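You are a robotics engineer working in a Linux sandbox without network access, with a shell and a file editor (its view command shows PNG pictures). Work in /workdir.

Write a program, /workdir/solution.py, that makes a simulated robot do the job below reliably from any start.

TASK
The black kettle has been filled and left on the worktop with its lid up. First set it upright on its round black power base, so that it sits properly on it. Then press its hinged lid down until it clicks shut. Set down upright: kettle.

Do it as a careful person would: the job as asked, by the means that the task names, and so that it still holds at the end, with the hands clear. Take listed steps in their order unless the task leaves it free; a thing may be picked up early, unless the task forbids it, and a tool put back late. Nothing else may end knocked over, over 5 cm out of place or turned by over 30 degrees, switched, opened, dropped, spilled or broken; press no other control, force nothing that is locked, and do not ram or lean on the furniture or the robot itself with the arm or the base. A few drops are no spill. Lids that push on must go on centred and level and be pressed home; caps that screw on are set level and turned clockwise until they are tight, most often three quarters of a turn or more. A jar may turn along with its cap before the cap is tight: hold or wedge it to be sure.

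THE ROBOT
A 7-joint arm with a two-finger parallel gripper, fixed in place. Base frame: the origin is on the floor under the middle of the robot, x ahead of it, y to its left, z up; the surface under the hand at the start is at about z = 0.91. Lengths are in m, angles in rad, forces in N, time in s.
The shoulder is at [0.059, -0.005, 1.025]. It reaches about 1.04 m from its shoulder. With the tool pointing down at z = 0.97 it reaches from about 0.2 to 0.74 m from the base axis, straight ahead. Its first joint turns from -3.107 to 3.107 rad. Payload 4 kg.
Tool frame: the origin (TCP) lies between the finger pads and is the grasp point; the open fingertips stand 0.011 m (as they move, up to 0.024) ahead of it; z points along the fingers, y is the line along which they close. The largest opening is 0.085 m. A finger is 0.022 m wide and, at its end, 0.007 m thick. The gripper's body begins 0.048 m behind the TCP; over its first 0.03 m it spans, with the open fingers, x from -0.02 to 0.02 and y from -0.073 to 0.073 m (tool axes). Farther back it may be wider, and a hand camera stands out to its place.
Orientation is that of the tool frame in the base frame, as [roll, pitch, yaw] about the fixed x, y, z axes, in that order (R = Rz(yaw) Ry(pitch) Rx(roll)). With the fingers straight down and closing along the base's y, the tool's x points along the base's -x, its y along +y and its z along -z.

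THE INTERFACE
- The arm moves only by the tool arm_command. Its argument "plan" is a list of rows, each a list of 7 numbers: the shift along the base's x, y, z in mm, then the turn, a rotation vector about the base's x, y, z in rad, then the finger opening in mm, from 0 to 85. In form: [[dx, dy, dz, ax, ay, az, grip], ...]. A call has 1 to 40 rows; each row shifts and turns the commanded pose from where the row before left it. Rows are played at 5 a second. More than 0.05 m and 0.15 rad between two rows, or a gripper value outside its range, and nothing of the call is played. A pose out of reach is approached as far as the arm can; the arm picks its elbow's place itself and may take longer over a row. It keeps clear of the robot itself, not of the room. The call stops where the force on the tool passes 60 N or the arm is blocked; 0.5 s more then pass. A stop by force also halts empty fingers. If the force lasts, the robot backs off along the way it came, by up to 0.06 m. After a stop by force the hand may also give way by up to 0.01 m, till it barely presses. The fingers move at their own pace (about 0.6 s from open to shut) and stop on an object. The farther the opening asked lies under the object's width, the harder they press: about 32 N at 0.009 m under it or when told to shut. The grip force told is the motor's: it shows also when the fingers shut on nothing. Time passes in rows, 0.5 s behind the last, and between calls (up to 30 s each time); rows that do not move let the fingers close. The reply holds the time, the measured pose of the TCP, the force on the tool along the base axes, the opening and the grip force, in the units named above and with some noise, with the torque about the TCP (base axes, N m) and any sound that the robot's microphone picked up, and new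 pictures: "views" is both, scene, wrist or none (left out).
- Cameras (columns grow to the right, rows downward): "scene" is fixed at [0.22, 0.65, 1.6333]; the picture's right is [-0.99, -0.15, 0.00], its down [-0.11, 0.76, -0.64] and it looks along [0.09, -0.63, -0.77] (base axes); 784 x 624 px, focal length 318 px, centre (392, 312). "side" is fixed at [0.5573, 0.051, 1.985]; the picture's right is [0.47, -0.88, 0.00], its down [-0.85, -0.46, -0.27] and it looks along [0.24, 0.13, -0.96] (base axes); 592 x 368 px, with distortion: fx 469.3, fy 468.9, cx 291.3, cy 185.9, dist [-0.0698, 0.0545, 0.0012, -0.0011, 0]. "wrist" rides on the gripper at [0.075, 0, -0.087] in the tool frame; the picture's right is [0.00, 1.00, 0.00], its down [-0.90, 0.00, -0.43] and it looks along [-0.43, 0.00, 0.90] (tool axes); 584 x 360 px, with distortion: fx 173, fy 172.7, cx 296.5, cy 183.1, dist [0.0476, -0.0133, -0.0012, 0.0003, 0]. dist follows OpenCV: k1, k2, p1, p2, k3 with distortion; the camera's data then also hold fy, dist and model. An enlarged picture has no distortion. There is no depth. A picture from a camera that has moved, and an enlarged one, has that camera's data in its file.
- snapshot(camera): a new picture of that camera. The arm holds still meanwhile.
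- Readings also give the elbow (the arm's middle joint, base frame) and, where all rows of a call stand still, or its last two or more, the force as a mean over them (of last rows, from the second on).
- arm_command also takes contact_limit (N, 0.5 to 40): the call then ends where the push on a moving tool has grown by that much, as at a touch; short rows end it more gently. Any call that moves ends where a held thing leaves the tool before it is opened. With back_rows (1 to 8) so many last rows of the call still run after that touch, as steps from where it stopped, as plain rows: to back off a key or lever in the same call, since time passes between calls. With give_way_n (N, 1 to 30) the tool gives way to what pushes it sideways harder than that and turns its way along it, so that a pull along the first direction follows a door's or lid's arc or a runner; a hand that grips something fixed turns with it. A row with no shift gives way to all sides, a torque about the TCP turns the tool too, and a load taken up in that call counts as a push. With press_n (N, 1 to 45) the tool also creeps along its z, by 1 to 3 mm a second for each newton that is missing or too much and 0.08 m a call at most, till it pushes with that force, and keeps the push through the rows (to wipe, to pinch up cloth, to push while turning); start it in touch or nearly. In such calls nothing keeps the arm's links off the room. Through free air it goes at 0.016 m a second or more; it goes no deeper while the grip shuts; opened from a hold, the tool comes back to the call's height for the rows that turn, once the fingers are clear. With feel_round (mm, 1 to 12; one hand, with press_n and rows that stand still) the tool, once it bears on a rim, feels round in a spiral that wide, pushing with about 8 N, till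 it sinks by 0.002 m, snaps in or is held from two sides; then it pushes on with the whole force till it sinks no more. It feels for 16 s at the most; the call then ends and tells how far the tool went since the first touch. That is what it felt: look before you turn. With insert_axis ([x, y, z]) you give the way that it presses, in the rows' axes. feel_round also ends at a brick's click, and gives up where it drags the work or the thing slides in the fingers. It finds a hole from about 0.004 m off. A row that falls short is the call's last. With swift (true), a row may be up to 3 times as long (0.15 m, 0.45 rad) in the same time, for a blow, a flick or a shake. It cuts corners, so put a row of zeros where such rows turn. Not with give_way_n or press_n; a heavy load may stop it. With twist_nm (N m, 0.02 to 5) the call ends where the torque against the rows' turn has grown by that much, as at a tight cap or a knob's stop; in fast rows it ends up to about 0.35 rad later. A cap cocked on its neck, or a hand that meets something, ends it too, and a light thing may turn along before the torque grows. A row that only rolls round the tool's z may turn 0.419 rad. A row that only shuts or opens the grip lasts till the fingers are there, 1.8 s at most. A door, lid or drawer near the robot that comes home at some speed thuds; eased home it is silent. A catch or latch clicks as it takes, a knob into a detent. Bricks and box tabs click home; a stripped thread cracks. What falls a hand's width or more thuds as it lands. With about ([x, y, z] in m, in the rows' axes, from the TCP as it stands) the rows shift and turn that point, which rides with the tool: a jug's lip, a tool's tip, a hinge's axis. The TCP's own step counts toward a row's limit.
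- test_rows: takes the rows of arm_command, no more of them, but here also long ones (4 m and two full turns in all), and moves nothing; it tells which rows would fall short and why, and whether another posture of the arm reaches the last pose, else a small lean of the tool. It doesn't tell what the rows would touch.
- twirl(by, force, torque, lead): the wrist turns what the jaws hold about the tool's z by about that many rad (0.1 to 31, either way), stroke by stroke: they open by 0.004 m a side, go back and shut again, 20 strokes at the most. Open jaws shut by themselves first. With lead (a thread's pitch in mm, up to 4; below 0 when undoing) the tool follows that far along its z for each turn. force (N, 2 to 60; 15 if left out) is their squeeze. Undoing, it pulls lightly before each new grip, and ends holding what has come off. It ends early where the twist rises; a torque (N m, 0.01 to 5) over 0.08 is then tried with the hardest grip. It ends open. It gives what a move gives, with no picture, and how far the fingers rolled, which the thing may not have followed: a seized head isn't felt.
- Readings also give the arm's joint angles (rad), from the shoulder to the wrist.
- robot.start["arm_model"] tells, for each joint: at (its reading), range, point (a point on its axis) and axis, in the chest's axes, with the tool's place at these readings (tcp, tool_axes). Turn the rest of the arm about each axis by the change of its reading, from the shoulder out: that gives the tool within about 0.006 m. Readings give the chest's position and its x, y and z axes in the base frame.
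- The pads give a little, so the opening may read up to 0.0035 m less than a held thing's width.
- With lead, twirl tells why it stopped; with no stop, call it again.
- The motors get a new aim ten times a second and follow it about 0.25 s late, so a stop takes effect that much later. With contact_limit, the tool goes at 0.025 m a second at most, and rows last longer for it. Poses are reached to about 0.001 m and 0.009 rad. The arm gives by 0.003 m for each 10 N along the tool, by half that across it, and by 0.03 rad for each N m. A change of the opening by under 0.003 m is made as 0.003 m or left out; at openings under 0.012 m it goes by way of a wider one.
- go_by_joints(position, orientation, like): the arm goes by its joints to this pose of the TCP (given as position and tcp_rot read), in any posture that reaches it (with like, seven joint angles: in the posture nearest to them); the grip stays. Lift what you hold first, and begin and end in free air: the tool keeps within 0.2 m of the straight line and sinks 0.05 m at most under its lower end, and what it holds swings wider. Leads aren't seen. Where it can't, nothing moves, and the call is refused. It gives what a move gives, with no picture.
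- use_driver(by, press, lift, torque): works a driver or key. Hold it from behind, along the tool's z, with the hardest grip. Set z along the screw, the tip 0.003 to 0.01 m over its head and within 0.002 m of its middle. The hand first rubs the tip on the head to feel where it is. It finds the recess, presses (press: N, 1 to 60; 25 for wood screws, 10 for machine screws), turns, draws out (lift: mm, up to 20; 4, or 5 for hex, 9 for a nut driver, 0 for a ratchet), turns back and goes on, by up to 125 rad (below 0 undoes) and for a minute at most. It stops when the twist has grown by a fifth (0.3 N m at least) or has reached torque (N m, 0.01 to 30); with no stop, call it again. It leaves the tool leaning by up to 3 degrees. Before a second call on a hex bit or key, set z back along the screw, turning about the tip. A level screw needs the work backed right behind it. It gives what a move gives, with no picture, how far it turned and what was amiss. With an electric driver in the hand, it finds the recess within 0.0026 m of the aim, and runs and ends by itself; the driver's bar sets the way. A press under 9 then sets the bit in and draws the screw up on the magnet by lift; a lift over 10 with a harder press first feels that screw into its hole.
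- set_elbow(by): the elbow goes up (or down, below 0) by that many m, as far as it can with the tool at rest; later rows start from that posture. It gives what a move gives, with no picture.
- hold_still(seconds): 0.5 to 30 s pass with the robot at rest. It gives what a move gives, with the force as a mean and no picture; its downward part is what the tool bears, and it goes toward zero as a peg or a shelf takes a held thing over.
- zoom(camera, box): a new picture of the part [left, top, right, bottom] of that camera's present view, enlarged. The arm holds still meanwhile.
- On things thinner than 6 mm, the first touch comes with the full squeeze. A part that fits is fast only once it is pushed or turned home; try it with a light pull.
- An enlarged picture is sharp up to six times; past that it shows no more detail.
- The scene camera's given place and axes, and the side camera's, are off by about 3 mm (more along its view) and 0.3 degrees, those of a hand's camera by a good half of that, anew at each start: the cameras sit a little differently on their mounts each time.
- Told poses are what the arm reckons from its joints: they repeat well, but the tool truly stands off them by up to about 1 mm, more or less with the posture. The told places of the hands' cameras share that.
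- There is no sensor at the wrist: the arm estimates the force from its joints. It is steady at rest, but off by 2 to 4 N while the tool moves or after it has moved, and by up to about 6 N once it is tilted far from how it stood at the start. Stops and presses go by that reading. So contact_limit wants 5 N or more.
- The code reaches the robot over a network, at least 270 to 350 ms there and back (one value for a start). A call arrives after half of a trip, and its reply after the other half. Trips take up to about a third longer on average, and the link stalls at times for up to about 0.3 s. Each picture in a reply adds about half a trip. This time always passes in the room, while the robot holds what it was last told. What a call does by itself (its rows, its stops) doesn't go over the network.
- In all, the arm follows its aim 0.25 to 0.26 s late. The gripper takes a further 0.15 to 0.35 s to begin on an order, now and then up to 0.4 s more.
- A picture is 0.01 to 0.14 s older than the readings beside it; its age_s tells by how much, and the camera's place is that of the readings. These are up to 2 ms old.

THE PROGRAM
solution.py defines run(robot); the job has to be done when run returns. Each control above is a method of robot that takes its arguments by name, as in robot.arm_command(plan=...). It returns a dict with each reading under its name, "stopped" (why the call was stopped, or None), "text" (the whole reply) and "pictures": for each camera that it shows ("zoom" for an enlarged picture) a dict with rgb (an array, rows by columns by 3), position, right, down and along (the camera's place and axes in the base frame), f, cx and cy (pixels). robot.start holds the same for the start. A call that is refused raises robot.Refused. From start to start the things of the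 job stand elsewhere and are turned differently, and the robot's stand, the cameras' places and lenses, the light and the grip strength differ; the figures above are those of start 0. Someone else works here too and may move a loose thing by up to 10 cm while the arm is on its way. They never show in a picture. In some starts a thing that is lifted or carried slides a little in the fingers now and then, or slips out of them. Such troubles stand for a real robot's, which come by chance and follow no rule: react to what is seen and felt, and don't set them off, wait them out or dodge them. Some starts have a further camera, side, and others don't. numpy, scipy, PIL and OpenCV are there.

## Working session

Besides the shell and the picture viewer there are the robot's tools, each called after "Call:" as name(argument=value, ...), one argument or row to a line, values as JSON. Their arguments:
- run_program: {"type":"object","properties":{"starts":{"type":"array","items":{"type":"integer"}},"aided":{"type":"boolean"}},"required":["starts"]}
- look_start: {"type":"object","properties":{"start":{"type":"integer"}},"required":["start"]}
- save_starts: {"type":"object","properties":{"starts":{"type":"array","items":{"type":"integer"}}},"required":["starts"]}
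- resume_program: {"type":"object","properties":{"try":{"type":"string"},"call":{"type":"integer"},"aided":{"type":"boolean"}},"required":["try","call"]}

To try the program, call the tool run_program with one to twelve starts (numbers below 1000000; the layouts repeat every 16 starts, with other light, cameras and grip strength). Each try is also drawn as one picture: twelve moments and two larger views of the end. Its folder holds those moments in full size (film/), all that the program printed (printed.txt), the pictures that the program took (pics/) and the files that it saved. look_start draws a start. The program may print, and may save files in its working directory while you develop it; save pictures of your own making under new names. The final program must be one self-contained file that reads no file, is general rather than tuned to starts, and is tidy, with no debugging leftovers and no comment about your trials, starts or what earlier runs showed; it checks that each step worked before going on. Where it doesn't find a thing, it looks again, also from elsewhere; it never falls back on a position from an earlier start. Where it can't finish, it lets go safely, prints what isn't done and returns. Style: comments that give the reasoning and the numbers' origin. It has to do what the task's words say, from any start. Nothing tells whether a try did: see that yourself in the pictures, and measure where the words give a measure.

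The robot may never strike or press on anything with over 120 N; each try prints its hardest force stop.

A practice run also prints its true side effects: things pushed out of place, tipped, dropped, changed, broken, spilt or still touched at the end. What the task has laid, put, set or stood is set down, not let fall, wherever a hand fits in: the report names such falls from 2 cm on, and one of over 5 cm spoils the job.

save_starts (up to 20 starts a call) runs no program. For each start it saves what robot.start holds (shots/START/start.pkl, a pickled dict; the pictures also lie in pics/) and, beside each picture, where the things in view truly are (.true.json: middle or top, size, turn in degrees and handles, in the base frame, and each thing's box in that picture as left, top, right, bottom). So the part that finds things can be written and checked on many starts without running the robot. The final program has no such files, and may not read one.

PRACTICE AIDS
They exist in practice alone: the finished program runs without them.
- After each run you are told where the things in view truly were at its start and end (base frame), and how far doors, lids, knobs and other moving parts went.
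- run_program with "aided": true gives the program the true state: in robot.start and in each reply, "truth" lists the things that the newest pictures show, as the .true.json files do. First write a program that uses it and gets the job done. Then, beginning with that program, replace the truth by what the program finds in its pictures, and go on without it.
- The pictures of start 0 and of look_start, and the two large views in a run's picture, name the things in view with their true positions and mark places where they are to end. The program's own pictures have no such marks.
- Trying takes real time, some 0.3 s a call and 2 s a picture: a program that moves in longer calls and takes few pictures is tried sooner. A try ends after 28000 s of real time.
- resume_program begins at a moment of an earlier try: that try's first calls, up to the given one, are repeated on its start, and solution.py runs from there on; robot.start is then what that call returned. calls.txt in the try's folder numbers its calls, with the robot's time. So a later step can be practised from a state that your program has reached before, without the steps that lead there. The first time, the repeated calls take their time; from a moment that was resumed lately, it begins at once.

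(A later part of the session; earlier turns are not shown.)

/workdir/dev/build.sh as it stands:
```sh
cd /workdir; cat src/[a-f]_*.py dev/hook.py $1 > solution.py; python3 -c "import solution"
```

Call:
run_program(
  starts=[337,338,339,340,341,342,343,344],
)

```text
start 337: the program ran to its end; ended at 265 s after 124 calls; force stops 0; side effects: none; picture: runs/093_start337/film.png
truly, at the start (base frame, m): kettle middle [0.626, 0.214, 1.008], turned -106.0 degrees; kettle base top [0.791, -0.218, 0.928], turned 138.0 degrees; kettle lid middle [0.62, 0.193, 1.166], turned to 81.9 degrees (shut 0.0, open 82.0); kettle switch middle [0.526, 0.216, 0.932], turned to -0.0 degrees (shut 0.0, open 14.0); hob power key middle [0.296, -0.063, 0.916], slid to -0.0 (shut 0.0, open 0.002); hob minus key middle [0.268, -0.091, 0.916], slid to -0.0 (shut 0.0, open 0.002); dryer water tank middle [0.601, 0.095, 0.762], slid to 0.0 (shut 0.0, open 0.26); pan lid middle [0.368, -0.269, 1.021], turned -135.0 degrees; toaster browning dial middle [0.857, 0.084, 0.948], turned to 100.0 degrees (shut 0.0, open 250.0); pan lid middle [0.573, -0.325, 1.031], turned -135.0 degrees; saucepan middle [0.351, -0.322, 0.967], turned -107.0 degrees; stew pan middle [0.573, -0.325, 0.964], turned -135.0 degrees
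truly, at the end (base frame, m): kettle middle [0.782, -0.187, 1.024], turned 100.0 degrees; kettle base top [0.791, -0.218, 0.927], turned 138.0 degrees; kettle lid middle [0.787, -0.214, 1.125], turned to -0.0 degrees (shut 0.0, open 82.0); pan lid middle [0.368, -0.269, 1.021], turned -135.0 degrees; pan lid middle [0.573, -0.325, 1.031], turned -135.0 degrees; hob power key middle [0.296, -0.063, 0.916], slid to -0.0 (shut 0.0, open 0.002)
truly, parts that move: kettle lid turns from 0 (shut) to 82 (open) degrees: 81.9 at the start, -0 to 81.9 on the way, -0 at the end; kettle switch turns from 0 (shut) to 14 (open) degrees: -0 at the start, -0 to -0 on the way, 0 at the end; hob power key slides from 0 (shut) to 2 (open) mm: -0 at the start, -0 to -0 on the way, -0 at the end; hob minus key slides from 0 (shut) to 2 (open) mm: -0 at the start, -0 to -0 on the way, -0 at the end; dryer water tank slides from 0 (shut) to 260 (open) mm: 0 at the start, 0 to 0 on the way, 0 at the end; toaster browning dial turns from 0 (shut) to 250 (open) degrees: 100 at the start, 100 to 100 on the way, 100 at the end; grease filter flap turns from 0 (shut) to 70 (open) degrees: 0.4 at the start, 0.4 to 0.4 on the way, 0.4 at the end; kettle socket switch turns from 0 (shut) to 16 (open) degrees: 16 at the start, 16 to 16 on the way, 16 at the end
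Done: the kettle sits on its base, and its lid has clicked shut.

start 338: the program ran to its end; ended at 238 s after 129 calls; force stops 0; side effects: none; picture: runs/093_start338/film.png
truly, at the start (base frame, m): kettle middle [0.625, 0.229, 1.008], turned 119.0 degrees; kettle base top [0.805, -0.117, 0.927], turned 55.0 degrees; kettle lid middle [0.614, 0.248, 1.166], turned to 81.9 degrees (shut 0.0, open 82.0); hob power key middle [0.332, -0.028, 0.916], slid to -0.0 (shut 0.0, open 0.002); hob minus key middle [0.303, -0.056, 0.916], slid to -0.0 (shut 0.0, open 0.002); hob plus key middle [0.275, -0.084, 0.916], slid to -0.0 (shut 0.0, open 0.002); kettle switch middle [0.697, 0.297, 0.932], turned to -0.0 degrees (shut 0.0, open 14.0); pan lid middle [0.403, -0.233, 1.021], turned -135.0 degrees; dryer water tank middle [0.636, 0.131, 0.762], slid to 0.0 (shut 0.0, open 0.26); saucepan middle [0.387, -0.287, 0.967], turned -107.0 degrees; dryer dial middle [0.336, -0.008, 0.762], turned to 0.0 degrees (shut 0.0, open 300.0); kettle cord middle [0.819, -0.138, 1.03]; pan lid middle [0.608, -0.29, 1.031], turned -135.0 degrees; kettle base middle [0.805, -0.117, 0.921], turned 55.0 degrees; stew pan middle [0.608, -0.29, 0.964], turned -135.0 degrees; toaster browning dial middle [0.892, 0.119, 0.948], turned to 100.0 degrees (shut 0.0, open 250.0)
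truly, at the end (base frame, m): kettle middle [0.799, -0.105, 1.024], turned 111.0 degrees; kettle base top [0.806, -0.136, 0.927], turned 69.0 degrees; kettle lid middle [0.809, -0.131, 1.125], turned to -0.0 degrees (shut 0.0, open 82.0); hob power key middle [0.332, -0.028, 0.916], slid to -0.0 (shut 0.0, open 0.002); pan lid middle [0.403, -0.233, 1.021], turned -135.0 degrees; hob minus key middle [0.303, -0.056, 0.916], slid to -0.0 (shut 0.0, open 0.002)
truly, parts that move: kettle lid turns from 0 (shut) to 82 (open) degrees: 81.9 at the start, -0 to 81.9 on the way, -0 at the end; hob power key slides from 0 (shut) to 2 (open) mm: -0 at the start, -0 to -0 on the way, -0 at the end; hob minus key slides from 0 (shut) to 2 (open) mm: -0 at the start, -0 to -0 on the way, -0 at the end; hob plus key slides from 0 (shut) to 2 (open) mm: -0 at the start, -0 to -0 on the way, -0 at the end; kettle switch turns from 0 (shut) to 14 (open) degrees: -0 at the start, -0 to -0 on the way, 0 at the end; dryer water tank slides from 0 (shut) to 260 (open) mm: 0 at the start, 0 to 0 on the way, 0 at the end; dryer dial turns from 0 (shut) to 300 (open) degrees: 0 at the start, 0 to 0 on the way, 0 at the end; toaster browning dial turns from 0 (shut) to 250 (open) degrees: 100 at the start, 100 to 100 on the way, 100 at the end
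Done: the kettle sits on its base, and its lid has clicked shut.

start 339: the program ran to its end; ended at 200 s after 98 calls; force stops 0; side effects: none; picture: runs/093_start339/film.png
truly, at the start (base frame, m): kettle middle [0.744, 0.271, 1.008], turned 166.0 degrees; kettle base top [0.805, -0.08, 0.927], turned -67.0 degrees; kettle lid middle [0.723, 0.276, 1.166], turned to 81.9 degrees (shut 0.0, open 82.0); pan lid middle [0.403, -0.233, 1.021], turned -135.0 degrees; pan lid middle [0.608, -0.29, 1.031], turned -135.0 degrees; saucepan middle [0.387, -0.287, 0.967], turned -107.0 degrees; hob power key middle [0.332, -0.028, 0.916], slid to -0.0 (shut 0.0, open 0.002); stew pan middle [0.608, -0.29, 0.964], turned -135.0 degrees; hob minus key middle [0.303, -0.056, 0.916], slid to -0.0 (shut 0.0, open 0.002); hob plus key middle [0.275, -0.084, 0.916], slid to -0.0 (shut 0.0, open 0.002); hob one zone key middle [0.233, -0.127, 0.916], slid to -0.0 (shut 0.0, open 0.002); hob two zone key middle [0.204, -0.155, 0.916], slid to -0.0 (shut 0.0, open 0.002); hob three zone key middle [0.176, -0.183, 0.916], slid to -0.0 (shut 0.0, open 0.002); kettle base middle [0.805, -0.08, 0.921], turned -67.0 degrees; dryer dial middle [0.336, -0.008, 0.762], turned to 0.0 degrees (shut 0.0, open 300.0); hob four zone key middle [0.148, -0.211, 0.916], slid to -0.0 (shut 0.0, open 0.002)
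truly, at the end (base frame, m): kettle middle [0.786, -0.053, 1.024], turned 125.0 degrees; kettle base top [0.805, -0.08, 0.927], turned -67.0 degrees; kettle lid middle [0.801, -0.077, 1.125], turned to -0.0 degrees (shut 0.0, open 82.0); hob power key middle [0.332, -0.028, 0.916], slid to -0.0 (shut 0.0, open 0.002); hob minus key middle [0.303, -0.056, 0.916], slid to -0.0 (shut 0.0, open 0.002); pan lid middle [0.403, -0.233, 1.021], turned -135.0 degrees
truly, parts that move: kettle lid turns from 0 (shut) to 82 (open) degrees: 81.9 at the start, -0 to 82 on the way, -0 at the end; hob power key slides from 0 (shut) to 2 (open) mm: -0 at the start, -0 to -0 on the way, -0 at the end; hob minus key slides from 0 (shut) to 2 (open) mm: -0 at the start, -0 to -0 on the way, -0 at the end; hob plus key slides from 0 (shut) to 2 (open) mm: -0 at the start, -0 to -0 on the way, -0 at the end; hob one zone key slides from 0 (shut) to 2 (open) mm: -0 at the start, -0 to -0 on the way, -0 at the end; hob two zone key slides from 0 (shut) to 2 (open) mm: -0 at the start, -0 to -0 on the way, -0 at the end; hob three zone key slides from 0 (shut) to 2 (open) mm: -0 at the start, -0 to -0 on the way, -0 at the end; dryer dial turns from 0 (shut) to 300 (open) degrees: 0 at the start, 0 to 0 on the way, 0 at the end
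Done: the kettle sits on its base, and its lid has clicked shut.

start 340: the program ran to its end; ended at 548 s after 242 calls; force stops 0; side effects: none; picture: runs/093_start340/film.png
truly, at the start (base frame, m): kettle middle [0.661, 0.187, 1.008], turned 178.0 degrees; kettle base top [0.882, -0.136, 0.927], turned -22.0 degrees; kettle lid middle [0.639, 0.188, 1.166], turned to 81.9 degrees (shut 0.0, open 82.0); hob power key middle [0.367, -0.063, 0.916], slid to -0.0 (shut 0.0, open 0.002); hob minus key middle [0.339, -0.091, 0.916], slid to -0.0 (shut 0.0, open 0.002); kettle switch middle [0.641, 0.285, 0.932], turned to -0.0 degrees (shut 0.0, open 14.0); hob plus key middle [0.31, -0.12, 0.916], slid to -0.0 (shut 0.0, open 0.002); pan lid middle [0.438, -0.269, 1.021], turned -135.0 degrees; hob one zone key middle [0.268, -0.162, 0.916], slid to -0.0 (shut 0.0, open 0.002); dryer dial middle [0.371, -0.043, 0.762], turned to 0.0 degrees (shut 0.0, open 300.0); saucepan middle [0.422, -0.322, 0.967], turned -107.0 degrees; dryer water tank middle [0.671, 0.095, 0.762], slid to 0.0 (shut 0.0, open 0.26); hob two zone key middle [0.24, -0.19, 0.916], slid to -0.0 (shut 0.0, open 0.002); pan lid middle [0.643, -0.325, 1.031], turned -135.0 degrees
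truly, at the end (base frame, m): kettle middle [0.867, -0.111, 1.024], turned 121.0 degrees; kettle base top [0.882, -0.136, 0.927], turned -22.0 degrees; kettle lid middle [0.881, -0.136, 1.125], turned to -0.0 degrees (shut 0.0, open 82.0)
truly, parts that move: kettle lid turns from 0 (shut) to 82 (open) degrees: 81.9 at the start, -0 to 81.9 on the way, -0 at the end; hob power key slides from 0 (shut) to 2 (open) mm: -0 at the start, -0 to -0 on the way, -0 at the end; hob minus key slides from 0 (shut) to 2 (open) mm: -0 at the start, -0 to -0 on the way, -0 at the end; kettle switch turns from 0 (shut) to 14 (open) degrees: -0 at the start, -0 to -0 on the way, 0 at the end; hob plus key slides from 0 (shut) to 2 (open) mm: -0 at the start, -0 to -0 on the way, -0 at the end; hob one zone key slides from 0 (shut) to 2 (open) mm: -0 at the start, -0 to -0 on the way, -0 at the end; dryer dial turns from 0 (shut) to 300 (open) degrees: 0 at the start, 0 to 0 on the way, 0 at the end; dryer water tank slides from 0 (shut) to 260 (open) mm: 0 at the start, 0 to 0 on the way, 0 at the end
Done: the kettle sits on its base, and its lid has clicked shut.

start 341: the program ran to its end; ended at 197 s after 93 calls; force stops 0; side effects: none; picture: runs/093_start341/film.png
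truly, at the start (base frame, m): kettle middle [0.519, -0.42, 1.008], turned 92.0 degrees; kettle base top [0.489, -0.777, 0.927], turned -165.0 degrees; kettle lid middle [0.518, -0.398, 1.166], turned to 81.9 degrees (shut 0.0, open 82.0)
truly, at the end (base frame, m): kettle middle [0.508, -0.756, 1.024], turned 51.0 degrees; kettle base top [0.489, -0.777, 0.927], turned -165.0 degrees; kettle lid middle [0.49, -0.778, 1.125], turned to -0.0 degrees (shut 0.0, open 82.0)
truly, parts that move: kettle lid turns from 0 (shut) to 82 (open) degrees: 81.9 at the start, -0 to 81.9 on the way, -0 at the end; hob power key slides from 0 (shut) to 2 (open) mm: -0 at the start, -0 to -0 on the way, -0 at the end; hob minus key slides from 0 (shut) to 2 (open) mm: -0 at the start, -0 to -0 on the way, -0 at the end; hob plus key slides from 0 (shut) to 2 (open) mm: -0 at the start, -0 to -0 on the way, -0 at the end; kettle switch turns from 0 (shut) to 14 (open) degrees: -0 at the start, -0 to -0 on the way, 0 at the end; grease filter flap turns from 0 (shut) to 70 (open) degrees: 0.4 at the start, 0.4 to 0.4 on the way, 0.4 at the end; kettle socket switch turns from 0 (shut) to 16 (open) degrees: 16 at the start, 16 to 16 on the way, 16 at the end; dryer water tank slides from 0 (shut) to 260 (open) mm: 0 at the start, 0 to 0 on the way, 0 at the end
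Done: the kettle sits on its base, and its lid has clicked shut.

start 342: the program ran to its end; ended at 285 s after 132 calls; force stops 0; side effects: none; picture: runs/093_start342/film.png
truly, at the start (base frame, m): kettle middle [0.738, 0.204, 1.008], turned -92.0 degrees; kettle base top [0.9, -0.153, 0.927], turned 21.0 degrees; kettle lid middle [0.737, 0.182, 1.166], turned to 81.9 degrees (shut 0.0, open 82.0); kettle switch middle [0.64, 0.184, 0.932], turned to -0.0 degrees (shut 0.0, open 14.0); hob power key middle [0.367, -0.063, 0.916], slid to -0.0 (shut 0.0, open 0.002); hob minus key middle [0.339, -0.091, 0.916], slid to -0.0 (shut 0.0, open 0.002); hob plus key middle [0.31, -0.12, 0.916], slid to -0.0 (shut 0.0, open 0.002); pan lid middle [0.438, -0.269, 1.021], turned -135.0 degrees; hob one zone key middle [0.268, -0.162, 0.916], slid to -0.0 (shut 0.0, open 0.002); dryer dial middle [0.371, -0.043, 0.762], turned to 0.0 degrees (shut 0.0, open 300.0); saucepan middle [0.422, -0.322, 0.967], turned -107.0 degrees; dryer water tank middle [0.671, 0.095, 0.762], slid to 0.0 (shut 0.0, open 0.26); pan lid middle [0.643, -0.325, 1.031], turned -135.0 degrees; dryer start button middle [0.323, -0.094, 0.75], slid to -0.0 (shut 0.0, open 0.003)
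truly, at the end (base frame, m): kettle middle [0.891, -0.128, 1.024], turned 109.0 degrees; kettle base top [0.9, -0.153, 0.927], turned 21.0 degrees; kettle lid middle [0.9, -0.155, 1.125], turned to -0.0 degrees (shut 0.0, open 82.0)
truly, parts that move: kettle lid turns from 0 (shut) to 82 (open) degrees: 81.9 at the start, -0 to 82 on the way, -0 at the end; kettle switch turns from 0 (shut) to 14 (open) degrees: -0 at the start, -0 to -0 on the way, 0 at the end; hob power key slides from 0 (shut) to 2 (open) mm: -0 at the start, -0 to -0 on the way, -0 at the end; hob minus key slides from 0 (shut) to 2 (open) mm: -0 at the start, -0 to -0 on the way, -0 at the end; hob plus key slides from 0 (shut) to 2 (open) mm: -0 at the start, -0 to -0 on the way, -0 at the end; hob one zone key slides from 0 (shut) to 2 (open) mm: -0 at the start, -0 to -0 on the way, -0 at the end; dryer dial turns from 0 (shut) to 300 (open) degrees: 0 at the start, 0 to 0 on the way, 0 at the end; dryer water tank slides from 0 (shut) to 260 (open) mm: 0 at the start, 0 to 0 on the way, 0 at the end
Done: the kettle sits on its base, and its lid has clicked shut.

start 343: the program ran to its end; ended at 250 s after 113 calls; force stops 0; side effects: none; picture: runs/093_start343/film.png
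truly, at the start (base frame, m): kettle middle [0.634, 0.078, 1.008], turned -169.0 degrees; kettle base top [0.893, -0.135, 0.927], turned 144.0 degrees; kettle lid middle [0.613, 0.074, 1.166], turned to 81.9 degrees (shut 0.0, open 82.0); hob power key middle [0.332, -0.028, 0.916], slid to -0.0 (shut 0.0, open 0.002); hob minus key middle [0.303, -0.056, 0.916], slid to -0.0 (shut 0.0, open 0.002); hob plus key middle [0.275, -0.084, 0.916], slid to -0.0 (shut 0.0, open 0.002); pan lid middle [0.403, -0.233, 1.021], turned -135.0 degrees; hob one zone key middle [0.233, -0.127, 0.916], slid to -0.0 (shut 0.0, open 0.002); hob two zone key middle [0.204, -0.155, 0.916], slid to -0.0 (shut 0.0, open 0.002); saucepan middle [0.387, -0.287, 0.967], turned -107.0 degrees; kettle switch middle [0.593, 0.169, 0.932], turned to -0.0 degrees (shut 0.0, open 14.0); hob three zone key middle [0.176, -0.183, 0.916], slid to -0.0 (shut 0.0, open 0.002); dryer dial middle [0.336, -0.008, 0.762], turned to 0.0 degrees (shut 0.0, open 300.0); hob four zone key middle [0.148, -0.211, 0.916], slid to -0.0 (shut 0.0, open 0.002); dryer start button middle [0.288, -0.059, 0.75], slid to -0.0 (shut 0.0, open 0.003); pan lid middle [0.608, -0.29, 1.031], turned -135.0 degrees
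truly, at the end (base frame, m): kettle middle [0.881, -0.107, 1.024], turned 111.0 degrees; kettle base top [0.893, -0.135, 0.927], turned 144.0 degrees; kettle lid middle [0.891, -0.134, 1.125], turned to -0.0 degrees (shut 0.0, open 82.0); toaster browning dial middle [0.892, 0.119, 0.948], turned to 100.0 degrees (shut 0.0, open 250.0)
truly, parts that move: kettle lid turns from 0 (shut) to 82 (open) degrees: 81.9 at the start, -0 to 81.9 on the way, -0 at the end; hob power key slides from 0 (shut) to 2 (open) mm: -0 at the start, -0 to -0 on the way, -0 at the end; hob minus key slides from 0 (shut) to 2 (open) mm: -0 at the start, -0 to -0 on the way, -0 at the end; hob plus key slides from 0 (shut) to 2 (open) mm: -0 at the start, -0 to -0 on the way, -0 at the end; hob one zone key slides from 0 (shut) to 2 (open) mm: -0 at the start, -0 to -0 on the way, -0 at the end; hob two zone key slides from 0 (shut) to 2 (open) mm: -0 at the start, -0 to -0 on the way, -0 at the end; kettle switch turns from 0 (shut) to 14 (open) degrees: -0 at the start, -0 to -0 on the way, 0 at the end; hob three zone key slides from 0 (shut) to 2 (open) mm: -0 at the start, -0 to -0 on the way, -0 at the end
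Done: the kettle sits on its base, and its lid has clicked shut.

start 344: the program ran to its end; ended at 206 s after 95 calls; force stops 0; side effects: none; picture: runs/093_start344/film.png
truly, at the start (base frame, m): kettle middle [0.785, 0.226, 1.008], turned 105.0 degrees; kettle base top [0.856, -0.115, 0.927], turned -169.0 degrees; kettle lid middle [0.779, 0.246, 1.166], turned to 81.9 degrees (shut 0.0, open 82.0); hob power key middle [0.402, -0.098, 0.916], slid to -0.0 (shut 0.0, open 0.002); hob minus key middle [0.374, -0.127, 0.916], slid to -0.0 (shut 0.0, open 0.002); hob plus key middle [0.346, -0.155, 0.916], slid to -0.0 (shut 0.0, open 0.002); hob one zone key middle [0.303, -0.197, 0.916], slid to -0.0 (shut 0.0, open 0.002); pan lid middle [0.474, -0.304, 1.021], turned -135.0 degrees; dryer dial middle [0.407, -0.079, 0.762], turned to 0.0 degrees (shut 0.0, open 300.0); dryer water tank middle [0.707, 0.06, 0.762], slid to 0.0 (shut 0.0, open 0.26); hob two zone key middle [0.275, -0.226, 0.916], slid to -0.0 (shut 0.0, open 0.002); saucepan middle [0.457, -0.357, 0.967], turned -107.0 degrees
truly, at the end (base frame, m): kettle middle [0.841, -0.089, 1.024], turned 117.0 degrees; kettle base top [0.856, -0.115, 0.927], turned -169.0 degrees; kettle lid middle [0.854, -0.114, 1.125], turned to -0.0 degrees (shut 0.0, open 82.0); hob power key middle [0.402, -0.098, 0.916], slid to -0.0 (shut 0.0, open 0.002)
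truly, parts that move: kettle lid turns from 0 (shut) to 82 (open) degrees: 81.9 at the start, -0 to 81.9 on the way, -0 at the end; hob power key slides from 0 (shut) to 2 (open) mm: -0 at the start, -0 to -0 on the way, -0 at the end; hob minus key slides from 0 (shut) to 2 (open) mm: -0 at the start, -0 to -0 on the way, -0 at the end; hob plus key slides from 0 (shut) to 2 (open) mm: -0 at the start, -0 to -0 on the way, -0 at the end; hob one zone key slides from 0 (shut) to 2 (open) mm: -0 at the start, -0 to -0 on the way, -0 at the end; dryer dial turns from 0 (shut) to 300 (open) degrees: 0 at the start, 0 to 0 on the way, 0 at the end; dryer water tank slides from 0 (shut) to 260 (open) mm: 0 at the start, 0 to 0 on the way, 0 at the end; hob two zone key slides from 0 (shut) to 2 (open) mm: -0 at the start, -0 to -0 on the way, -0 at the end
Done: the kettle sits on its base, and its lid has clicked shut.
```

```bash
cd /workdir; cmp solution.py final_v5.py && echo "solution = v5"; grep -i -n "stop\|heard\|refus" runs/093_start340/calls.txt | cut -c1-170 | head -40; head -3 runs/093_start340/calls.txt | cut -c1-200
```

```text
solution = v5
1 3.3 s arm_command
2 12.7 s go_by_joints
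3 13.1 s snapshot
```

View /workdir/runs/093_start340/film.png

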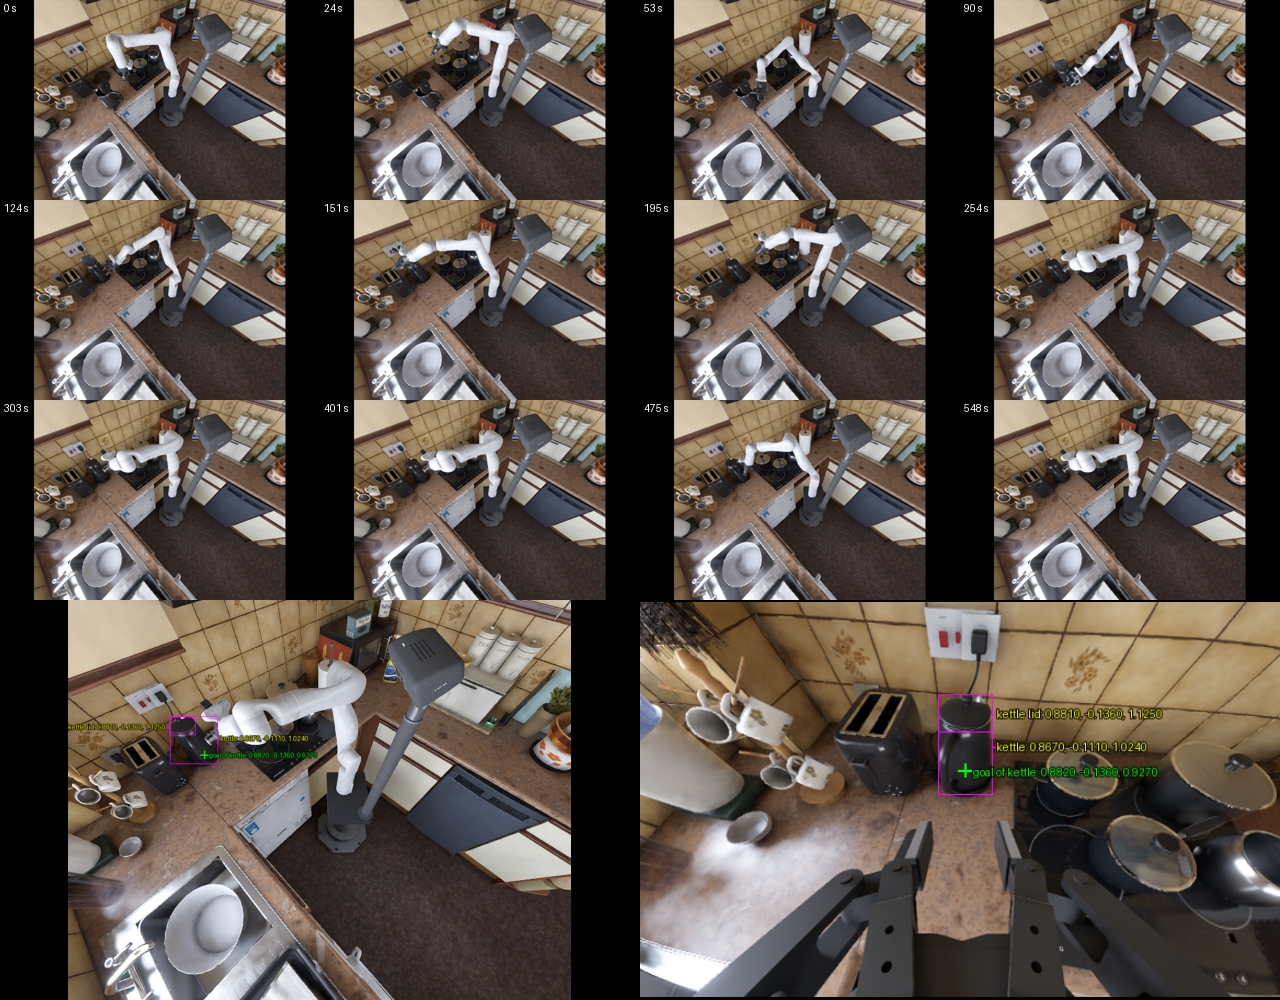

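Call:
run_program(
  starts=[345,346,347,348,349,350,351,352],
)

```text
start 345: the program ran to its end; ended at 345 s after 148 calls; force stops 0; side effects: none; picture: runs/094_start345/film.png
truly, at the start (base frame, m): kettle middle [0.615, 0.059, 1.008], turned -59.0 degrees; kettle base top [0.845, -0.165, 0.927], turned -50.0 degrees; kettle lid middle [0.627, 0.04, 1.166], turned to 81.9 degrees (shut 0.0, open 82.0); hob power key middle [0.332, -0.098, 0.916], slid to -0.0 (shut 0.0, open 0.002); hob minus key middle [0.303, -0.127, 0.916], slid to -0.0 (shut 0.0, open 0.002); kettle switch middle [0.545, -0.012, 0.932], turned to -0.0 degrees (shut 0.0, open 14.0); hob plus key middle [0.275, -0.155, 0.916], slid to -0.0 (shut 0.0, open 0.002); hob one zone key middle [0.233, -0.197, 0.916], slid to -0.0 (shut 0.0, open 0.002); pan lid middle [0.403, -0.304, 1.021], turned -135.0 degrees; hob two zone key middle [0.204, -0.226, 0.916], slid to -0.0 (shut 0.0, open 0.002); saucepan middle [0.387, -0.357, 0.967], turned -107.0 degrees; hob three zone key middle [0.176, -0.254, 0.916], slid to -0.0 (shut 0.0, open 0.002); pan lid middle [0.608, -0.361, 1.031], turned -135.0 degrees
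truly, at the end (base frame, m): kettle middle [0.829, -0.137, 1.024], turned 121.0 degrees; kettle base top [0.845, -0.165, 0.927], turned -50.0 degrees; kettle lid middle [0.842, -0.161, 1.125], turned to -0.0 degrees (shut 0.0, open 82.0)
truly, parts that move: kettle lid turns from 0 (shut) to 82 (open) degrees: 81.9 at the start, -0 to 81.9 on the way, -0 at the end; hob power key slides from 0 (shut) to 2 (open) mm: -0 at the start, -0 to -0 on the way, -0 at the end; hob minus key slides from 0 (shut) to 2 (open) mm: -0 at the start, -0 to -0 on the way, -0 at the end; kettle switch turns from 0 (shut) to 14 (open) degrees: -0 at the start, -0 to -0 on the way, 0 at the end; hob plus key slides from 0 (shut) to 2 (open) mm: -0 at the start, -0 to -0 on the way, -0 at the end; hob one zone key slides from 0 (shut) to 2 (open) mm: -0 at the start, -0 to -0 on the way, -0 at the end; hob two zone key slides from 0 (shut) to 2 (open) mm: -0 at the start, -0 to -0 on the way, -0 at the end; hob three zone key slides from 0 (shut) to 2 (open) mm: -0 at the start, -0 to -0 on the way, -0 at the end
Done: the kettle sits on its base, and its lid has clicked shut.

start 346: the program ran to its end; ended at 316 s after 146 calls; force stops 0; side effects: none; picture: runs/094_start346/film.png
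truly, at the start (base frame, m): kettle middle [0.668, 0.201, 1.008], turned -71.0 degrees; kettle base top [0.756, -0.107, 0.927], turned -52.0 degrees; kettle lid middle [0.675, 0.18, 1.166], turned to 81.9 degrees (shut 0.0, open 82.0); kettle switch middle [0.584, 0.147, 0.932], turned to -0.0 degrees (shut 0.0, open 14.0); hob power key middle [0.332, -0.098, 0.916], slid to -0.0 (shut 0.0, open 0.002); hob minus key middle [0.303, -0.127, 0.916], slid to -0.0 (shut 0.0, open 0.002); hob plus key middle [0.275, -0.155, 0.916], slid to -0.0 (shut 0.0, open 0.002); kettle base middle [0.756, -0.107, 0.921], turned -52.0 degrees; dryer water tank middle [0.636, 0.06, 0.762], slid to 0.0 (shut 0.0, open 0.26); pan lid middle [0.403, -0.304, 1.021], turned -135.0 degrees; dryer dial middle [0.336, -0.079, 0.762], turned to 0.0 degrees (shut 0.0, open 300.0); hob one zone key middle [0.233, -0.197, 0.916], slid to -0.0 (shut 0.0, open 0.002); toaster browning dial middle [0.892, 0.048, 0.948], turned to 100.0 degrees (shut 0.0, open 250.0)
truly, at the end (base frame, m): kettle middle [0.746, -0.07, 1.024], turned 103.0 degrees; kettle base top [0.756, -0.106, 0.927], turned -52.0 degrees; kettle lid middle [0.752, -0.098, 1.125], turned to -0.0 degrees (shut 0.0, open 82.0); hob power key middle [0.332, -0.098, 0.916], slid to -0.0 (shut 0.0, open 0.002); hob minus key middle [0.303, -0.127, 0.916], slid to -0.0 (shut 0.0, open 0.002)
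truly, parts that move: kettle lid turns from 0 (shut) to 82 (open) degrees: 81.9 at the start, -0 to 81.9 on the way, -0 at the end; kettle switch turns from 0 (shut) to 14 (open) degrees: -0 at the start, -0 to -0 on the way, 0 at the end; hob power key slides from 0 (shut) to 2 (open) mm: -0 at the start, -0 to -0 on the way, -0 at the end; hob minus key slides from 0 (shut) to 2 (open) mm: -0 at the start, -0 to -0 on the way, -0 at the end; hob plus key slides from 0 (shut) to 2 (open) mm: -0 at the start, -0 to -0 on the way, -0 at the end; dryer water tank slides from 0 (shut) to 260 (open) mm: 0 at the start, 0 to 0 on the way, 0 at the end; dryer dial turns from 0 (shut) to 300 (open) degrees: 0 at the start, 0 to 0 on the way, 0 at the end; hob one zone key slides from 0 (shut) to 2 (open) mm: -0 at the start, -0 to -0 on the way, -0 at the end
Done: the kettle sits on its base, and its lid has clicked shut.

start 347: the program ran to its end; ended at 214 s after 101 calls; force stops 0; side effects: none; picture: runs/094_start347/film.png
truly, at the start (base frame, m): kettle middle [0.672, 0.208, 1.008], turned -167.0 degrees; kettle base top [0.824, -0.093, 0.927], turned -1.0 degrees; kettle lid middle [0.651, 0.202, 1.166], turned to 81.9 degrees (shut 0.0, open 82.0); hob power key middle [0.367, -0.063, 0.916], slid to -0.0 (shut 0.0, open 0.002); hob minus key middle [0.339, -0.091, 0.916], slid to -0.0 (shut 0.0, open 0.002); kettle switch middle [0.627, 0.296, 0.932], turned to -0.0 degrees (shut 0.0, open 14.0); hob plus key middle [0.31, -0.12, 0.916], slid to -0.0 (shut 0.0, open 0.002); pan lid middle [0.438, -0.269, 1.021], turned -135.0 degrees; hob one zone key middle [0.268, -0.162, 0.916], slid to -0.0 (shut 0.0, open 0.002); dryer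 dial middle [0.371, -0.043, 0.762], turned to 0.0 degrees (shut 0.0, open 300.0); dryer water tank middle [0.671, 0.095, 0.762], slid to 0.0 (shut 0.0, open 0.26); saucepan middle [0.422, -0.322, 0.967], turned -107.0 degrees; hob two zone key middle [0.24, -0.19, 0.916], slid to -0.0 (shut 0.0, open 0.002); kettle base middle [0.824, -0.093, 0.921], turned -1.0 degrees
truly, at the end (base frame, m): kettle middle [0.805, -0.066, 1.024], turned 122.0 degrees; kettle base top [0.826, -0.094, 0.927], turned -4.0 degrees; kettle lid middle [0.819, -0.09, 1.125], turned to -0.0 degrees (shut 0.0, open 82.0); hob power key middle [0.367, -0.063, 0.916], slid to -0.0 (shut 0.0, open 0.002)
truly, parts that move: kettle lid turns from 0 (shut) to 82 (open) degrees: 81.9 at the start, -0 to 81.9 on the way, -0 at the end; hob power key slides from 0 (shut) to 2 (open) mm: -0 at the start, -0 to -0 on the way, -0 at the end; hob minus key slides from 0 (shut) to 2 (open) mm: -0 at the start, -0 to -0 on the way, -0 at the end; kettle switch turns from 0 (shut) to 14 (open) degrees: -0 at the start, -0 to -0 on the way, 0 at the end; hob plus key slides from 0 (shut) to 2 (open) mm: -0 at the start, -0 to -0 on the way, -0 at the end; hob one zone key slides from 0 (shut) to 2 (open) mm: -0 at the start, -0 to -0 on the way, -0 at the end; dryer dial turns from 0 (shut) to 300 (open) degrees: 0 at the start, 0 to 0 on the way, 0 at the end; dryer water tank slides from 0 (shut) to 260 (open) mm: 0 at the start, 0 to 0 on the way, 0 at the end
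Done: the kettle sits on its base, and its lid has clicked shut.

start 348: the program ran to its end; ended at 330 s after 150 calls; force stops 0; side effects: none; picture: runs/094_start348/film.png
truly, at the start (base frame, m): kettle middle [0.636, 0.203, 1.008], turned -51.0 degrees; kettle base top [0.769, -0.042, 0.927], turned -97.0 degrees; kettle lid middle [0.65, 0.187, 1.166], turned to 81.9 degrees (shut 0.0, open 82.0); kettle switch middle [0.576, 0.124, 0.932], turned to -0.0 degrees (shut 0.0, open 14.0); hob power key middle [0.332, -0.028, 0.916], slid to -0.0 (shut 0.0, open 0.002); hob minus key middle [0.303, -0.056, 0.916], slid to -0.0 (shut 0.0, open 0.002); hob plus key middle [0.275, -0.084, 0.916], slid to -0.0 (shut 0.0, open 0.002); pan lid middle [0.403, -0.233, 1.021], turned -135.0 degrees; kettle base middle [0.769, -0.042, 0.921], turned -97.0 degrees; dryer water tank middle [0.636, 0.131, 0.762], slid to 0.0 (shut 0.0, open 0.26); hob one zone key middle [0.233, -0.127, 0.916], slid to -0.0 (shut 0.0, open 0.002); saucepan middle [0.387, -0.287, 0.967], turned -107.0 degrees; dryer dial middle [0.336, -0.008, 0.762], turned to 0.0 degrees (shut 0.0, open 300.0); dryer power button middle [0.288, -0.059, 0.795], slid to -0.0 (shut 0.0, open 0.003); pan lid middle [0.608, -0.29, 1.031], turned -135.0 degrees; hob two zone key middle [0.204, -0.155, 0.916], slid to -0.0 (shut 0.0, open 0.002)
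truly, at the end (base frame, m): kettle middle [0.755, -0.012, 1.024], turned 110.0 degrees; kettle base top [0.769, -0.042, 0.927], turned -97.0 degrees; kettle lid middle [0.764, -0.039, 1.125], turned to -0.0 degrees (shut 0.0, open 82.0); hob power key middle [0.332, -0.028, 0.916], slid to -0.0 (shut 0.0, open 0.002); hob minus key middle [0.303, -0.056, 0.916], slid to -0.0 (shut 0.0, open 0.002); pan lid middle [0.403, -0.233, 1.021], turned -135.0 degrees
truly, parts that move: kettle lid turns from 0 (shut) to 82 (open) degrees: 81.9 at the start, -0 to 82 on the way, -0 at the end; kettle switch turns from 0 (shut) to 14 (open) degrees: -0 at the start, -0 to -0 on the way, 0 at the end; hob power key slides from 0 (shut) to 2 (open) mm: -0 at the start, -0 to -0 on the way, -0 at the end; hob minus key slides from 0 (shut) to 2 (open) mm: -0 at the start, -0 to -0 on the way, -0 at the end; hob plus key slides from 0 (shut) to 2 (open) mm: -0 at the start, -0 to -0 on the way, -0 at the end; dryer water tank slides from 0 (shut) to 260 (open) mm: 0 at the start, 0 to 0 on the way, 0 at the end; hob one zone key slides from 0 (shut) to 2 (open) mm: -0 at the start, -0 to -0 on the way, -0 at the end; dryer dial turns from 0 (shut) to 300 (open) degrees: 0 at the start, 0 to 0 on the way, 0 at the end
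Done: the kettle sits on its base, and its lid has clicked shut.

start 349: the program ran to its end; ended at 353 s after 180 calls; force stops 0; side effects: none; picture: runs/094_start349/film.png
truly, at the start (base frame, m): kettle middle [0.68, 0.1, 1.008], turned 157.0 degrees; kettle base top [0.887, -0.221, 0.927], turned 52.0 degrees; kettle lid middle [0.659, 0.108, 1.166], turned to 81.9 degrees (shut 0.0, open 82.0); hob power key middle [0.367, -0.063, 0.916], slid to -0.0 (shut 0.0, open 0.002); hob minus key middle [0.339, -0.091, 0.916], slid to -0.0 (shut 0.0, open 0.002); hob plus key middle [0.31, -0.12, 0.916], slid to -0.0 (shut 0.0, open 0.002); hob one zone key middle [0.268, -0.162, 0.916], slid to -0.0 (shut 0.0, open 0.002); pan lid middle [0.438, -0.269, 1.021], turned -135.0 degrees; hob two zone key middle [0.24, -0.19, 0.916], slid to -0.0 (shut 0.0, open 0.002); hob three zone key middle [0.211, -0.218, 0.916], slid to -0.0 (shut 0.0, open 0.002); saucepan middle [0.422, -0.322, 0.967], turned -107.0 degrees; dryer dial middle [0.371, -0.043, 0.762], turned to 0.0 degrees (shut 0.0, open 300.0); hob four zone key middle [0.183, -0.247, 0.916], slid to -0.0 (shut 0.0, open 0.002); dryer start button middle [0.323, -0.094, 0.75], slid to -0.0 (shut 0.0, open 0.003); kettle switch middle [0.695, 0.198, 0.932], turned to -0.0 degrees (shut 0.0, open 14.0); pan lid middle [0.643, -0.325, 1.031], turned -135.0 degrees
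truly, at the end (base frame, m): kettle middle [0.858, -0.214, 1.024], turned 157.0 degrees; kettle base top [0.89, -0.23, 0.927], turned 63.0 degrees; kettle lid middle [0.884, -0.225, 1.125], turned to -0.0 degrees (shut 0.0, open 82.0); pan lid middle [0.643, -0.325, 1.031], turned -135.0 degrees; pan lid middle [0.438, -0.269, 1.021], turned -135.0 degrees; kettle switch middle [0.874, -0.115, 0.948], turned to 0.0 degrees (shut 0.0, open 14.0)
truly, parts that move: kettle lid turns from 0 (shut) to 82 (open) degrees: 81.9 at the start, -0 to 81.9 on the way, -0 at the end; hob power key slides from 0 (shut) to 2 (open) mm: -0 at the start, -0 to -0 on the way, -0 at the end; hob minus key slides from 0 (shut) to 2 (open) mm: -0 at the start, -0 to -0 on the way, -0 at the end; hob plus key slides from 0 (shut) to 2 (open) mm: -0 at the start, -0 to -0 on the way, -0 at the end; hob one zone key slides from 0 (shut) to 2 (open) mm: -0 at the start, -0 to -0 on the way, -0 at the end; hob two zone key slides from 0 (shut) to 2 (open) mm: -0 at the start, -0 to -0 on the way, -0 at the end; hob three zone key slides from 0 (shut) to 2 (open) mm: -0 at the start, -0 to -0 on the way, -0 at the end; dryer dial turns from 0 (shut) to 300 (open) degrees: 0 at the start, 0 to 0 on the way, 0 at the end
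Done: the kettle sits on its base, and its lid has clicked shut.

start 350: the program ran to its end; ended at 294 s after 161 calls; force stops 0; side effects: none; picture: runs/094_start350/film.png
truly, at the start (base frame, m): kettle middle [0.71, 0.178, 1.008], turned 108.0 degrees; kettle base top [0.823, -0.149, 0.927], turned 58.0 degrees; kettle lid middle [0.703, 0.199, 1.166], turned to 81.9 degrees (shut 0.0, open 82.0); hob power key middle [0.332, -0.098, 0.916], slid to -0.0 (shut 0.0, open 0.002); hob minus key middle [0.303, -0.127, 0.916], slid to -0.0 (shut 0.0, open 0.002); hob plus key middle [0.275, -0.155, 0.916], slid to -0.0 (shut 0.0, open 0.002); hob one zone key middle [0.233, -0.197, 0.916], slid to -0.0 (shut 0.0, open 0.002); pan lid middle [0.403, -0.304, 1.021], turned -135.0 degrees; hob two zone key middle [0.204, -0.226, 0.916], slid to -0.0 (shut 0.0, open 0.002); dryer dial middle [0.336, -0.079, 0.762], turned to 0.0 degrees (shut 0.0, open 300.0); saucepan middle [0.387, -0.357, 0.967], turned -107.0 degrees; hob three zone key middle [0.176, -0.254, 0.916], slid to -0.0 (shut 0.0, open 0.002); hob four zone key middle [0.148, -0.282, 0.916], slid to -0.0 (shut 0.0, open 0.002)
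truly, at the end (base frame, m): kettle middle [0.808, -0.123, 1.024], turned 127.0 degrees; kettle base top [0.823, -0.15, 0.927], turned 59.0 degrees; kettle lid middle [0.824, -0.145, 1.125], turned to -0.0 degrees (shut 0.0, open 82.0); hob power key middle [0.332, -0.098, 0.916], slid to -0.0 (shut 0.0, open 0.002)
truly, parts that move: kettle lid turns from 0 (shut) to 82 (open) degrees: 81.9 at the start, -0 to 81.9 on the way, -0 at the end; hob power key slides from 0 (shut) to 2 (open) mm: -0 at the start, -0 to -0 on the way, -0 at the end; hob minus key slides from 0 (shut) to 2 (open) mm: -0 at the start, -0 to -0 on the way, -0 at the end; hob plus key slides from 0 (shut) to 2 (open) mm: -0 at the start, -0 to -0 on the way, -0 at the end; hob one zone key slides from 0 (shut) to 2 (open) mm: -0 at the start, -0 to -0 on the way, -0 at the end; hob two zone key slides from 0 (shut) to 2 (open) mm: -0 at the start, -0 to -0 on the way, -0 at the end; dryer dial turns from 0 (shut) to 300 (open) degrees: 0 at the start, 0 to 0 on the way, 0 at the end; hob three zone key slides from 0 (shut) to 2 (open) mm: -0 at the start, -0 to -0 on the way, -0 at the end
Done: the kettle sits on its base, and its lid has clicked shut.

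start 351: the program ran to its end; ended at 256 s after 113 calls; force stops 0; side effects: none; picture: runs/094_start351/film.png
truly, at the start (base frame, m): kettle middle [0.704, 0.152, 1.008], turned 31.0 degrees; kettle base top [0.814, -0.121, 0.927], turned -173.0 degrees; kettle lid middle [0.723, 0.164, 1.166], turned to 81.9 degrees (shut 0.0, open 82.0); hob power key middle [0.332, -0.028, 0.916], slid to -0.0 (shut 0.0, open 0.002); hob minus key middle [0.303, -0.056, 0.916], slid to -0.0 (shut 0.0, open 0.002); hob plus key middle [0.275, -0.084, 0.916], slid to -0.0 (shut 0.0, open 0.002); pan lid middle [0.403, -0.233, 1.021], turned -135.0 degrees; hob one zone key middle [0.233, -0.127, 0.916], slid to -0.0 (shut 0.0, open 0.002); hob two zone key middle [0.204, -0.155, 0.916], slid to -0.0 (shut 0.0, open 0.002); saucepan middle [0.387, -0.287, 0.967], turned -107.0 degrees; hob three zone key middle [0.176, -0.183, 0.916], slid to -0.0 (shut 0.0, open 0.002); hob four zone key middle [0.148, -0.211, 0.916], slid to -0.0 (shut 0.0, open 0.002); pan lid middle [0.608, -0.29, 1.031], turned -135.0 degrees; stew pan middle [0.608, -0.29, 0.964], turned -135.0 degrees
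truly, at the end (base frame, m): kettle middle [0.798, -0.093, 1.024], turned 113.0 degrees; kettle base top [0.814, -0.121, 0.927], turned -173.0 degrees; kettle lid middle [0.809, -0.119, 1.125], turned to -0.0 degrees (shut 0.0, open 82.0); hob power key middle [0.332, -0.028, 0.916], slid to -0.0 (shut 0.0, open 0.002); pan lid middle [0.403, -0.233, 1.021], turned -135.0 degrees; hob minus key middle [0.303, -0.056, 0.916], slid to -0.0 (shut 0.0, open 0.002)
truly, parts that move: kettle lid turns from 0 (shut) to 82 (open) degrees: 81.9 at the start, -0 to 81.9 on the way, -0 at the end; hob power key slides from 0 (shut) to 2 (open) mm: -0 at the start, -0 to -0 on the way, -0 at the end; hob minus key slides from 0 (shut) to 2 (open) mm: -0 at the start, -0 to -0 on the way, -0 at the end; hob plus key slides from 0 (shut) to 2 (open) mm: -0 at the start, -0 to -0 on the way, -0 at the end; hob one zone key slides from 0 (shut) to 2 (open) mm: -0 at the start, -0 to -0 on the way, -0 at the end; hob two zone key slides from 0 (shut) to 2 (open) mm: -0 at the start, -0 to -0 on the way, -0 at the end; hob three zone key slides from 0 (shut) to 2 (open) mm: -0 at the start, -0 to -0 on the way, -0 at the end; hob four zone key slides from 0 (shut) to 2 (open) mm: -0 at the start, -0 to -0 on the way, -0 at the end
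Done: the kettle sits on its base, and its lid has clicked shut.

start 352: the program ran to its end; ended at 203 s after 98 calls; force stops 0; side effects: none; picture: runs/094_start352/film.png
truly, at the start (base frame, m): kettle middle [0.781, 0.251, 1.008], turned 135.0 degrees; kettle base top [0.841, -0.134, 0.927], turned 0.0 degrees; kettle lid middle [0.765, 0.266, 1.166], turned to 81.9 degrees (shut 0.0, open 82.0); hob power key middle [0.367, -0.063, 0.916], slid to -0.0 (shut 0.0, open 0.002); hob minus key middle [0.339, -0.091, 0.916], slid to -0.0 (shut 0.0, open 0.002); hob plus key middle [0.31, -0.12, 0.916], slid to -0.0 (shut 0.0, open 0.002); pan lid middle [0.438, -0.269, 1.021], turned -135.0 degrees; hob one zone key middle [0.268, -0.162, 0.916], slid to -0.0 (shut 0.0, open 0.002); dryer dial middle [0.371, -0.043, 0.762], turned to 0.0 degrees (shut 0.0, open 300.0); dryer water tank middle [0.671, 0.095, 0.762], slid to 0.0 (shut 0.0, open 0.26); saucepan middle [0.422, -0.322, 0.967], turned -107.0 degrees; hob two zone key middle [0.24, -0.19, 0.916], slid to -0.0 (shut 0.0, open 0.002)
truly, at the end (base frame, m): kettle middle [0.826, -0.106, 1.029], turned 108.0 degrees; kettle base top [0.842, -0.135, 0.927], turned -1.0 degrees; kettle lid middle [0.827, -0.133, 1.13], turned to -0.0 degrees (shut 0.0, open 82.0); hob power key middle [0.367, -0.063, 0.916], slid to -0.0 (shut 0.0, open 0.002)
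truly, parts that move: kettle lid turns from 0 (shut) to 82 (open) degrees: 81.9 at the start, -0 to 81.9 on the way, -0 at the end; hob power key slides from 0 (shut) to 2 (open) mm: -0 at the start, -0 to -0 on the way, -0 at the end; hob minus key slides from 0 (shut) to 2 (open) mm: -0 at the start, -0 to -0 on the way, -0 at the end; hob plus key slides from 0 (shut) to 2 (open) mm: -0 at the start, -0 to -0 on the way, -0 at the end; hob one zone key slides from 0 (shut) to 2 (open) mm: -0 at the start, -0 to -0 on the way, -0 at the end; dryer dial turns from 0 (shut) to 300 (open) degrees: 0 at the start, 0 to 0 on the way, 0 at the end; dryer water tank slides from 0 (shut) to 260 (open) mm: 0 at the start, 0 to 0 on the way, 0 at the end; hob two zone key slides from 0 (shut) to 2 (open) mm: -0 at the start, -0 to -0 on the way, -0 at the end
Not quite done: the kettle is in the middle of its base and its lid has clicked shut, but it leans by 4 degrees; the cord could not be cleared off the seat.
```

```bash
cd /workdir; awk '{printf "%s:%d%s ", $1, $2, substr($4,1,2)}' runs/093_start340/calls.txt | fold -w 220; echo; ls runs/093_start340/pics | wc -l; ls runs/093_start340/pics | sed -n '1,4p;$p'; cat runs/093_start340/printed.txt
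```

```text
1:3ar 2:12go 3:13sn 4:13sn 5:18go 6:18zo 7:19zo 8:23go 9:24sn 10:24sn 11:25zo 12:25zo 13:29go 14:31go 15:33go 16:36go 17:47ar 18:48zo 19:48zo 20:50ar 21:53ar 22:55ar 23:58ar 24:58sn 25:59zo 26:62ar 27:63sn 28:63zo 29:67a
r 30:67sn 31:68zo 32:71ar 33:72sn 34:72zo 35:76ar 36:77sn 37:77zo 38:81ar 39:81sn 40:82zo 41:85ar 42:86sn 43:86zo 44:89ar 45:90sn 46:90zo 47:93ar 48:94sn 49:94zo 50:97ar 51:98sn 52:98zo 53:101ar 54:102sn 55:102zo 56:106a
r 57:106sn 58:106zo 59:109ar 60:110sn 61:110zo 62:115ar 63:118ar 64:120ar 65:123ar 66:126ar 67:129go 68:132go 69:132zo 70:133zo 71:138go 72:141go 73:141sn 74:142sn 75:143zo 76:143zo 77:147go 78:151go 79:154go 80:157go 81
:163ar 82:163zo 83:164zo 84:166ar 85:171ar 86:173ar 87:176ar 88:179ar 89:181ar 90:182ar 91:185ar 92:187ar 93:190go 94:195go 95:195zo 96:196zo 97:201go 98:204go 99:205sn 100:205sn 101:206zo 102:206zo 103:211go 104:215go 1
05:226ar 106:226zo 107:227zo 108:228ar 109:231ar 110:234ar 111:236ar 112:239ar 113:241ar 114:244go 115:244zo 116:244zo 117:250go 118:253go 119:254sn 120:254sn 121:255zo 122:255zo 123:259go 124:264go 125:274ar 126:275zo 1
27:275zo 128:277ar 129:280ar 130:282ar 131:285ar 132:287ar 133:290ar 134:292go 135:292zo 136:293zo 137:298go 138:302go 139:302sn 140:302sn 141:303zo 142:304zo 143:308go 144:312go 145:323ar 146:323zo 147:324zo 148:325ar 1
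49:328ar 150:331ar 151:333ar 152:336ar 153:339ar 154:341go 155:341zo 156:342zo 157:348go 158:351go 159:351sn 160:351sn 161:352zo 162:353zo 163:357go 164:361go 165:372ar 166:372zo 167:373zo 168:375ar 169:378ar 170:380ar 1
71:382ar 172:385ar 173:388ar 174:390go 175:390zo 176:391zo 177:396go 178:400go 179:400sn 180:400sn 181:401zo 182:402zo 183:405go 184:410go 185:420ar 186:421zo 187:421zo 188:423ar 189:426ar 190:428ar 191:431ar 192:433ar 1
93:436ar 194:438go 195:438zo 196:439zo 197:445go 198:448go 199:448sn 200:449sn 201:449zo 202:450zo 203:454go 204:458go 205:469ar 206:470zo 207:470zo 208:472ar 209:475ar 210:477ar 211:480ar 212:482ar 213:485ar 214:487go 2
15:487zo 216:488zo 217:494go 218:497go 219:497sn 220:497sn 221:498zo 222:499zo 223:503go 224:507go 225:518ar 226:518zo 227:519zo 228:520ar 229:523ar 230:526ar 231:528ar 232:531ar 233:533ar 234:536go 235:536zo 236:536zo 2
37:542go 238:545go 239:546sn 240:546sn 241:547zo 242:547zo 
218
000_scene.json
000_scene.png
000_side.json
000_side.png
278_zoom.png
Done: the kettle sits on its base, and its lid has clicked shut.
```

```bash
cd /workdir; python3 - <<'EOF'
from PIL import Image
import glob,re
fs=sorted(glob.glob('runs/093_start340/pics/*.png'))
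print([f.split('/')[-1] for f in fs[40:66]])
EOF
sh dev/build.sh
```

```text
['087_zoom.png', '091_wrist.png', '092_scene.png', '093_zoom.png', '094_zoom.png', '102_zoom.png', '103_zoom.png', '118_zoom.png', '119_zoom.png', '122_wrist.png', '123_scene.png', '124_zoom.png', '125_zoom.png', '130_zoom.png', '131_zoom.png', '140_zoom.png', '141_zoom.png', '145_wrist.png', '146_scene.png', '147_zoom.png', '148_zoom.png', '153_zoom.png', '154_zoom.png', '163_zoom.png', '164_zoom.png', '167_wrist.png']
```

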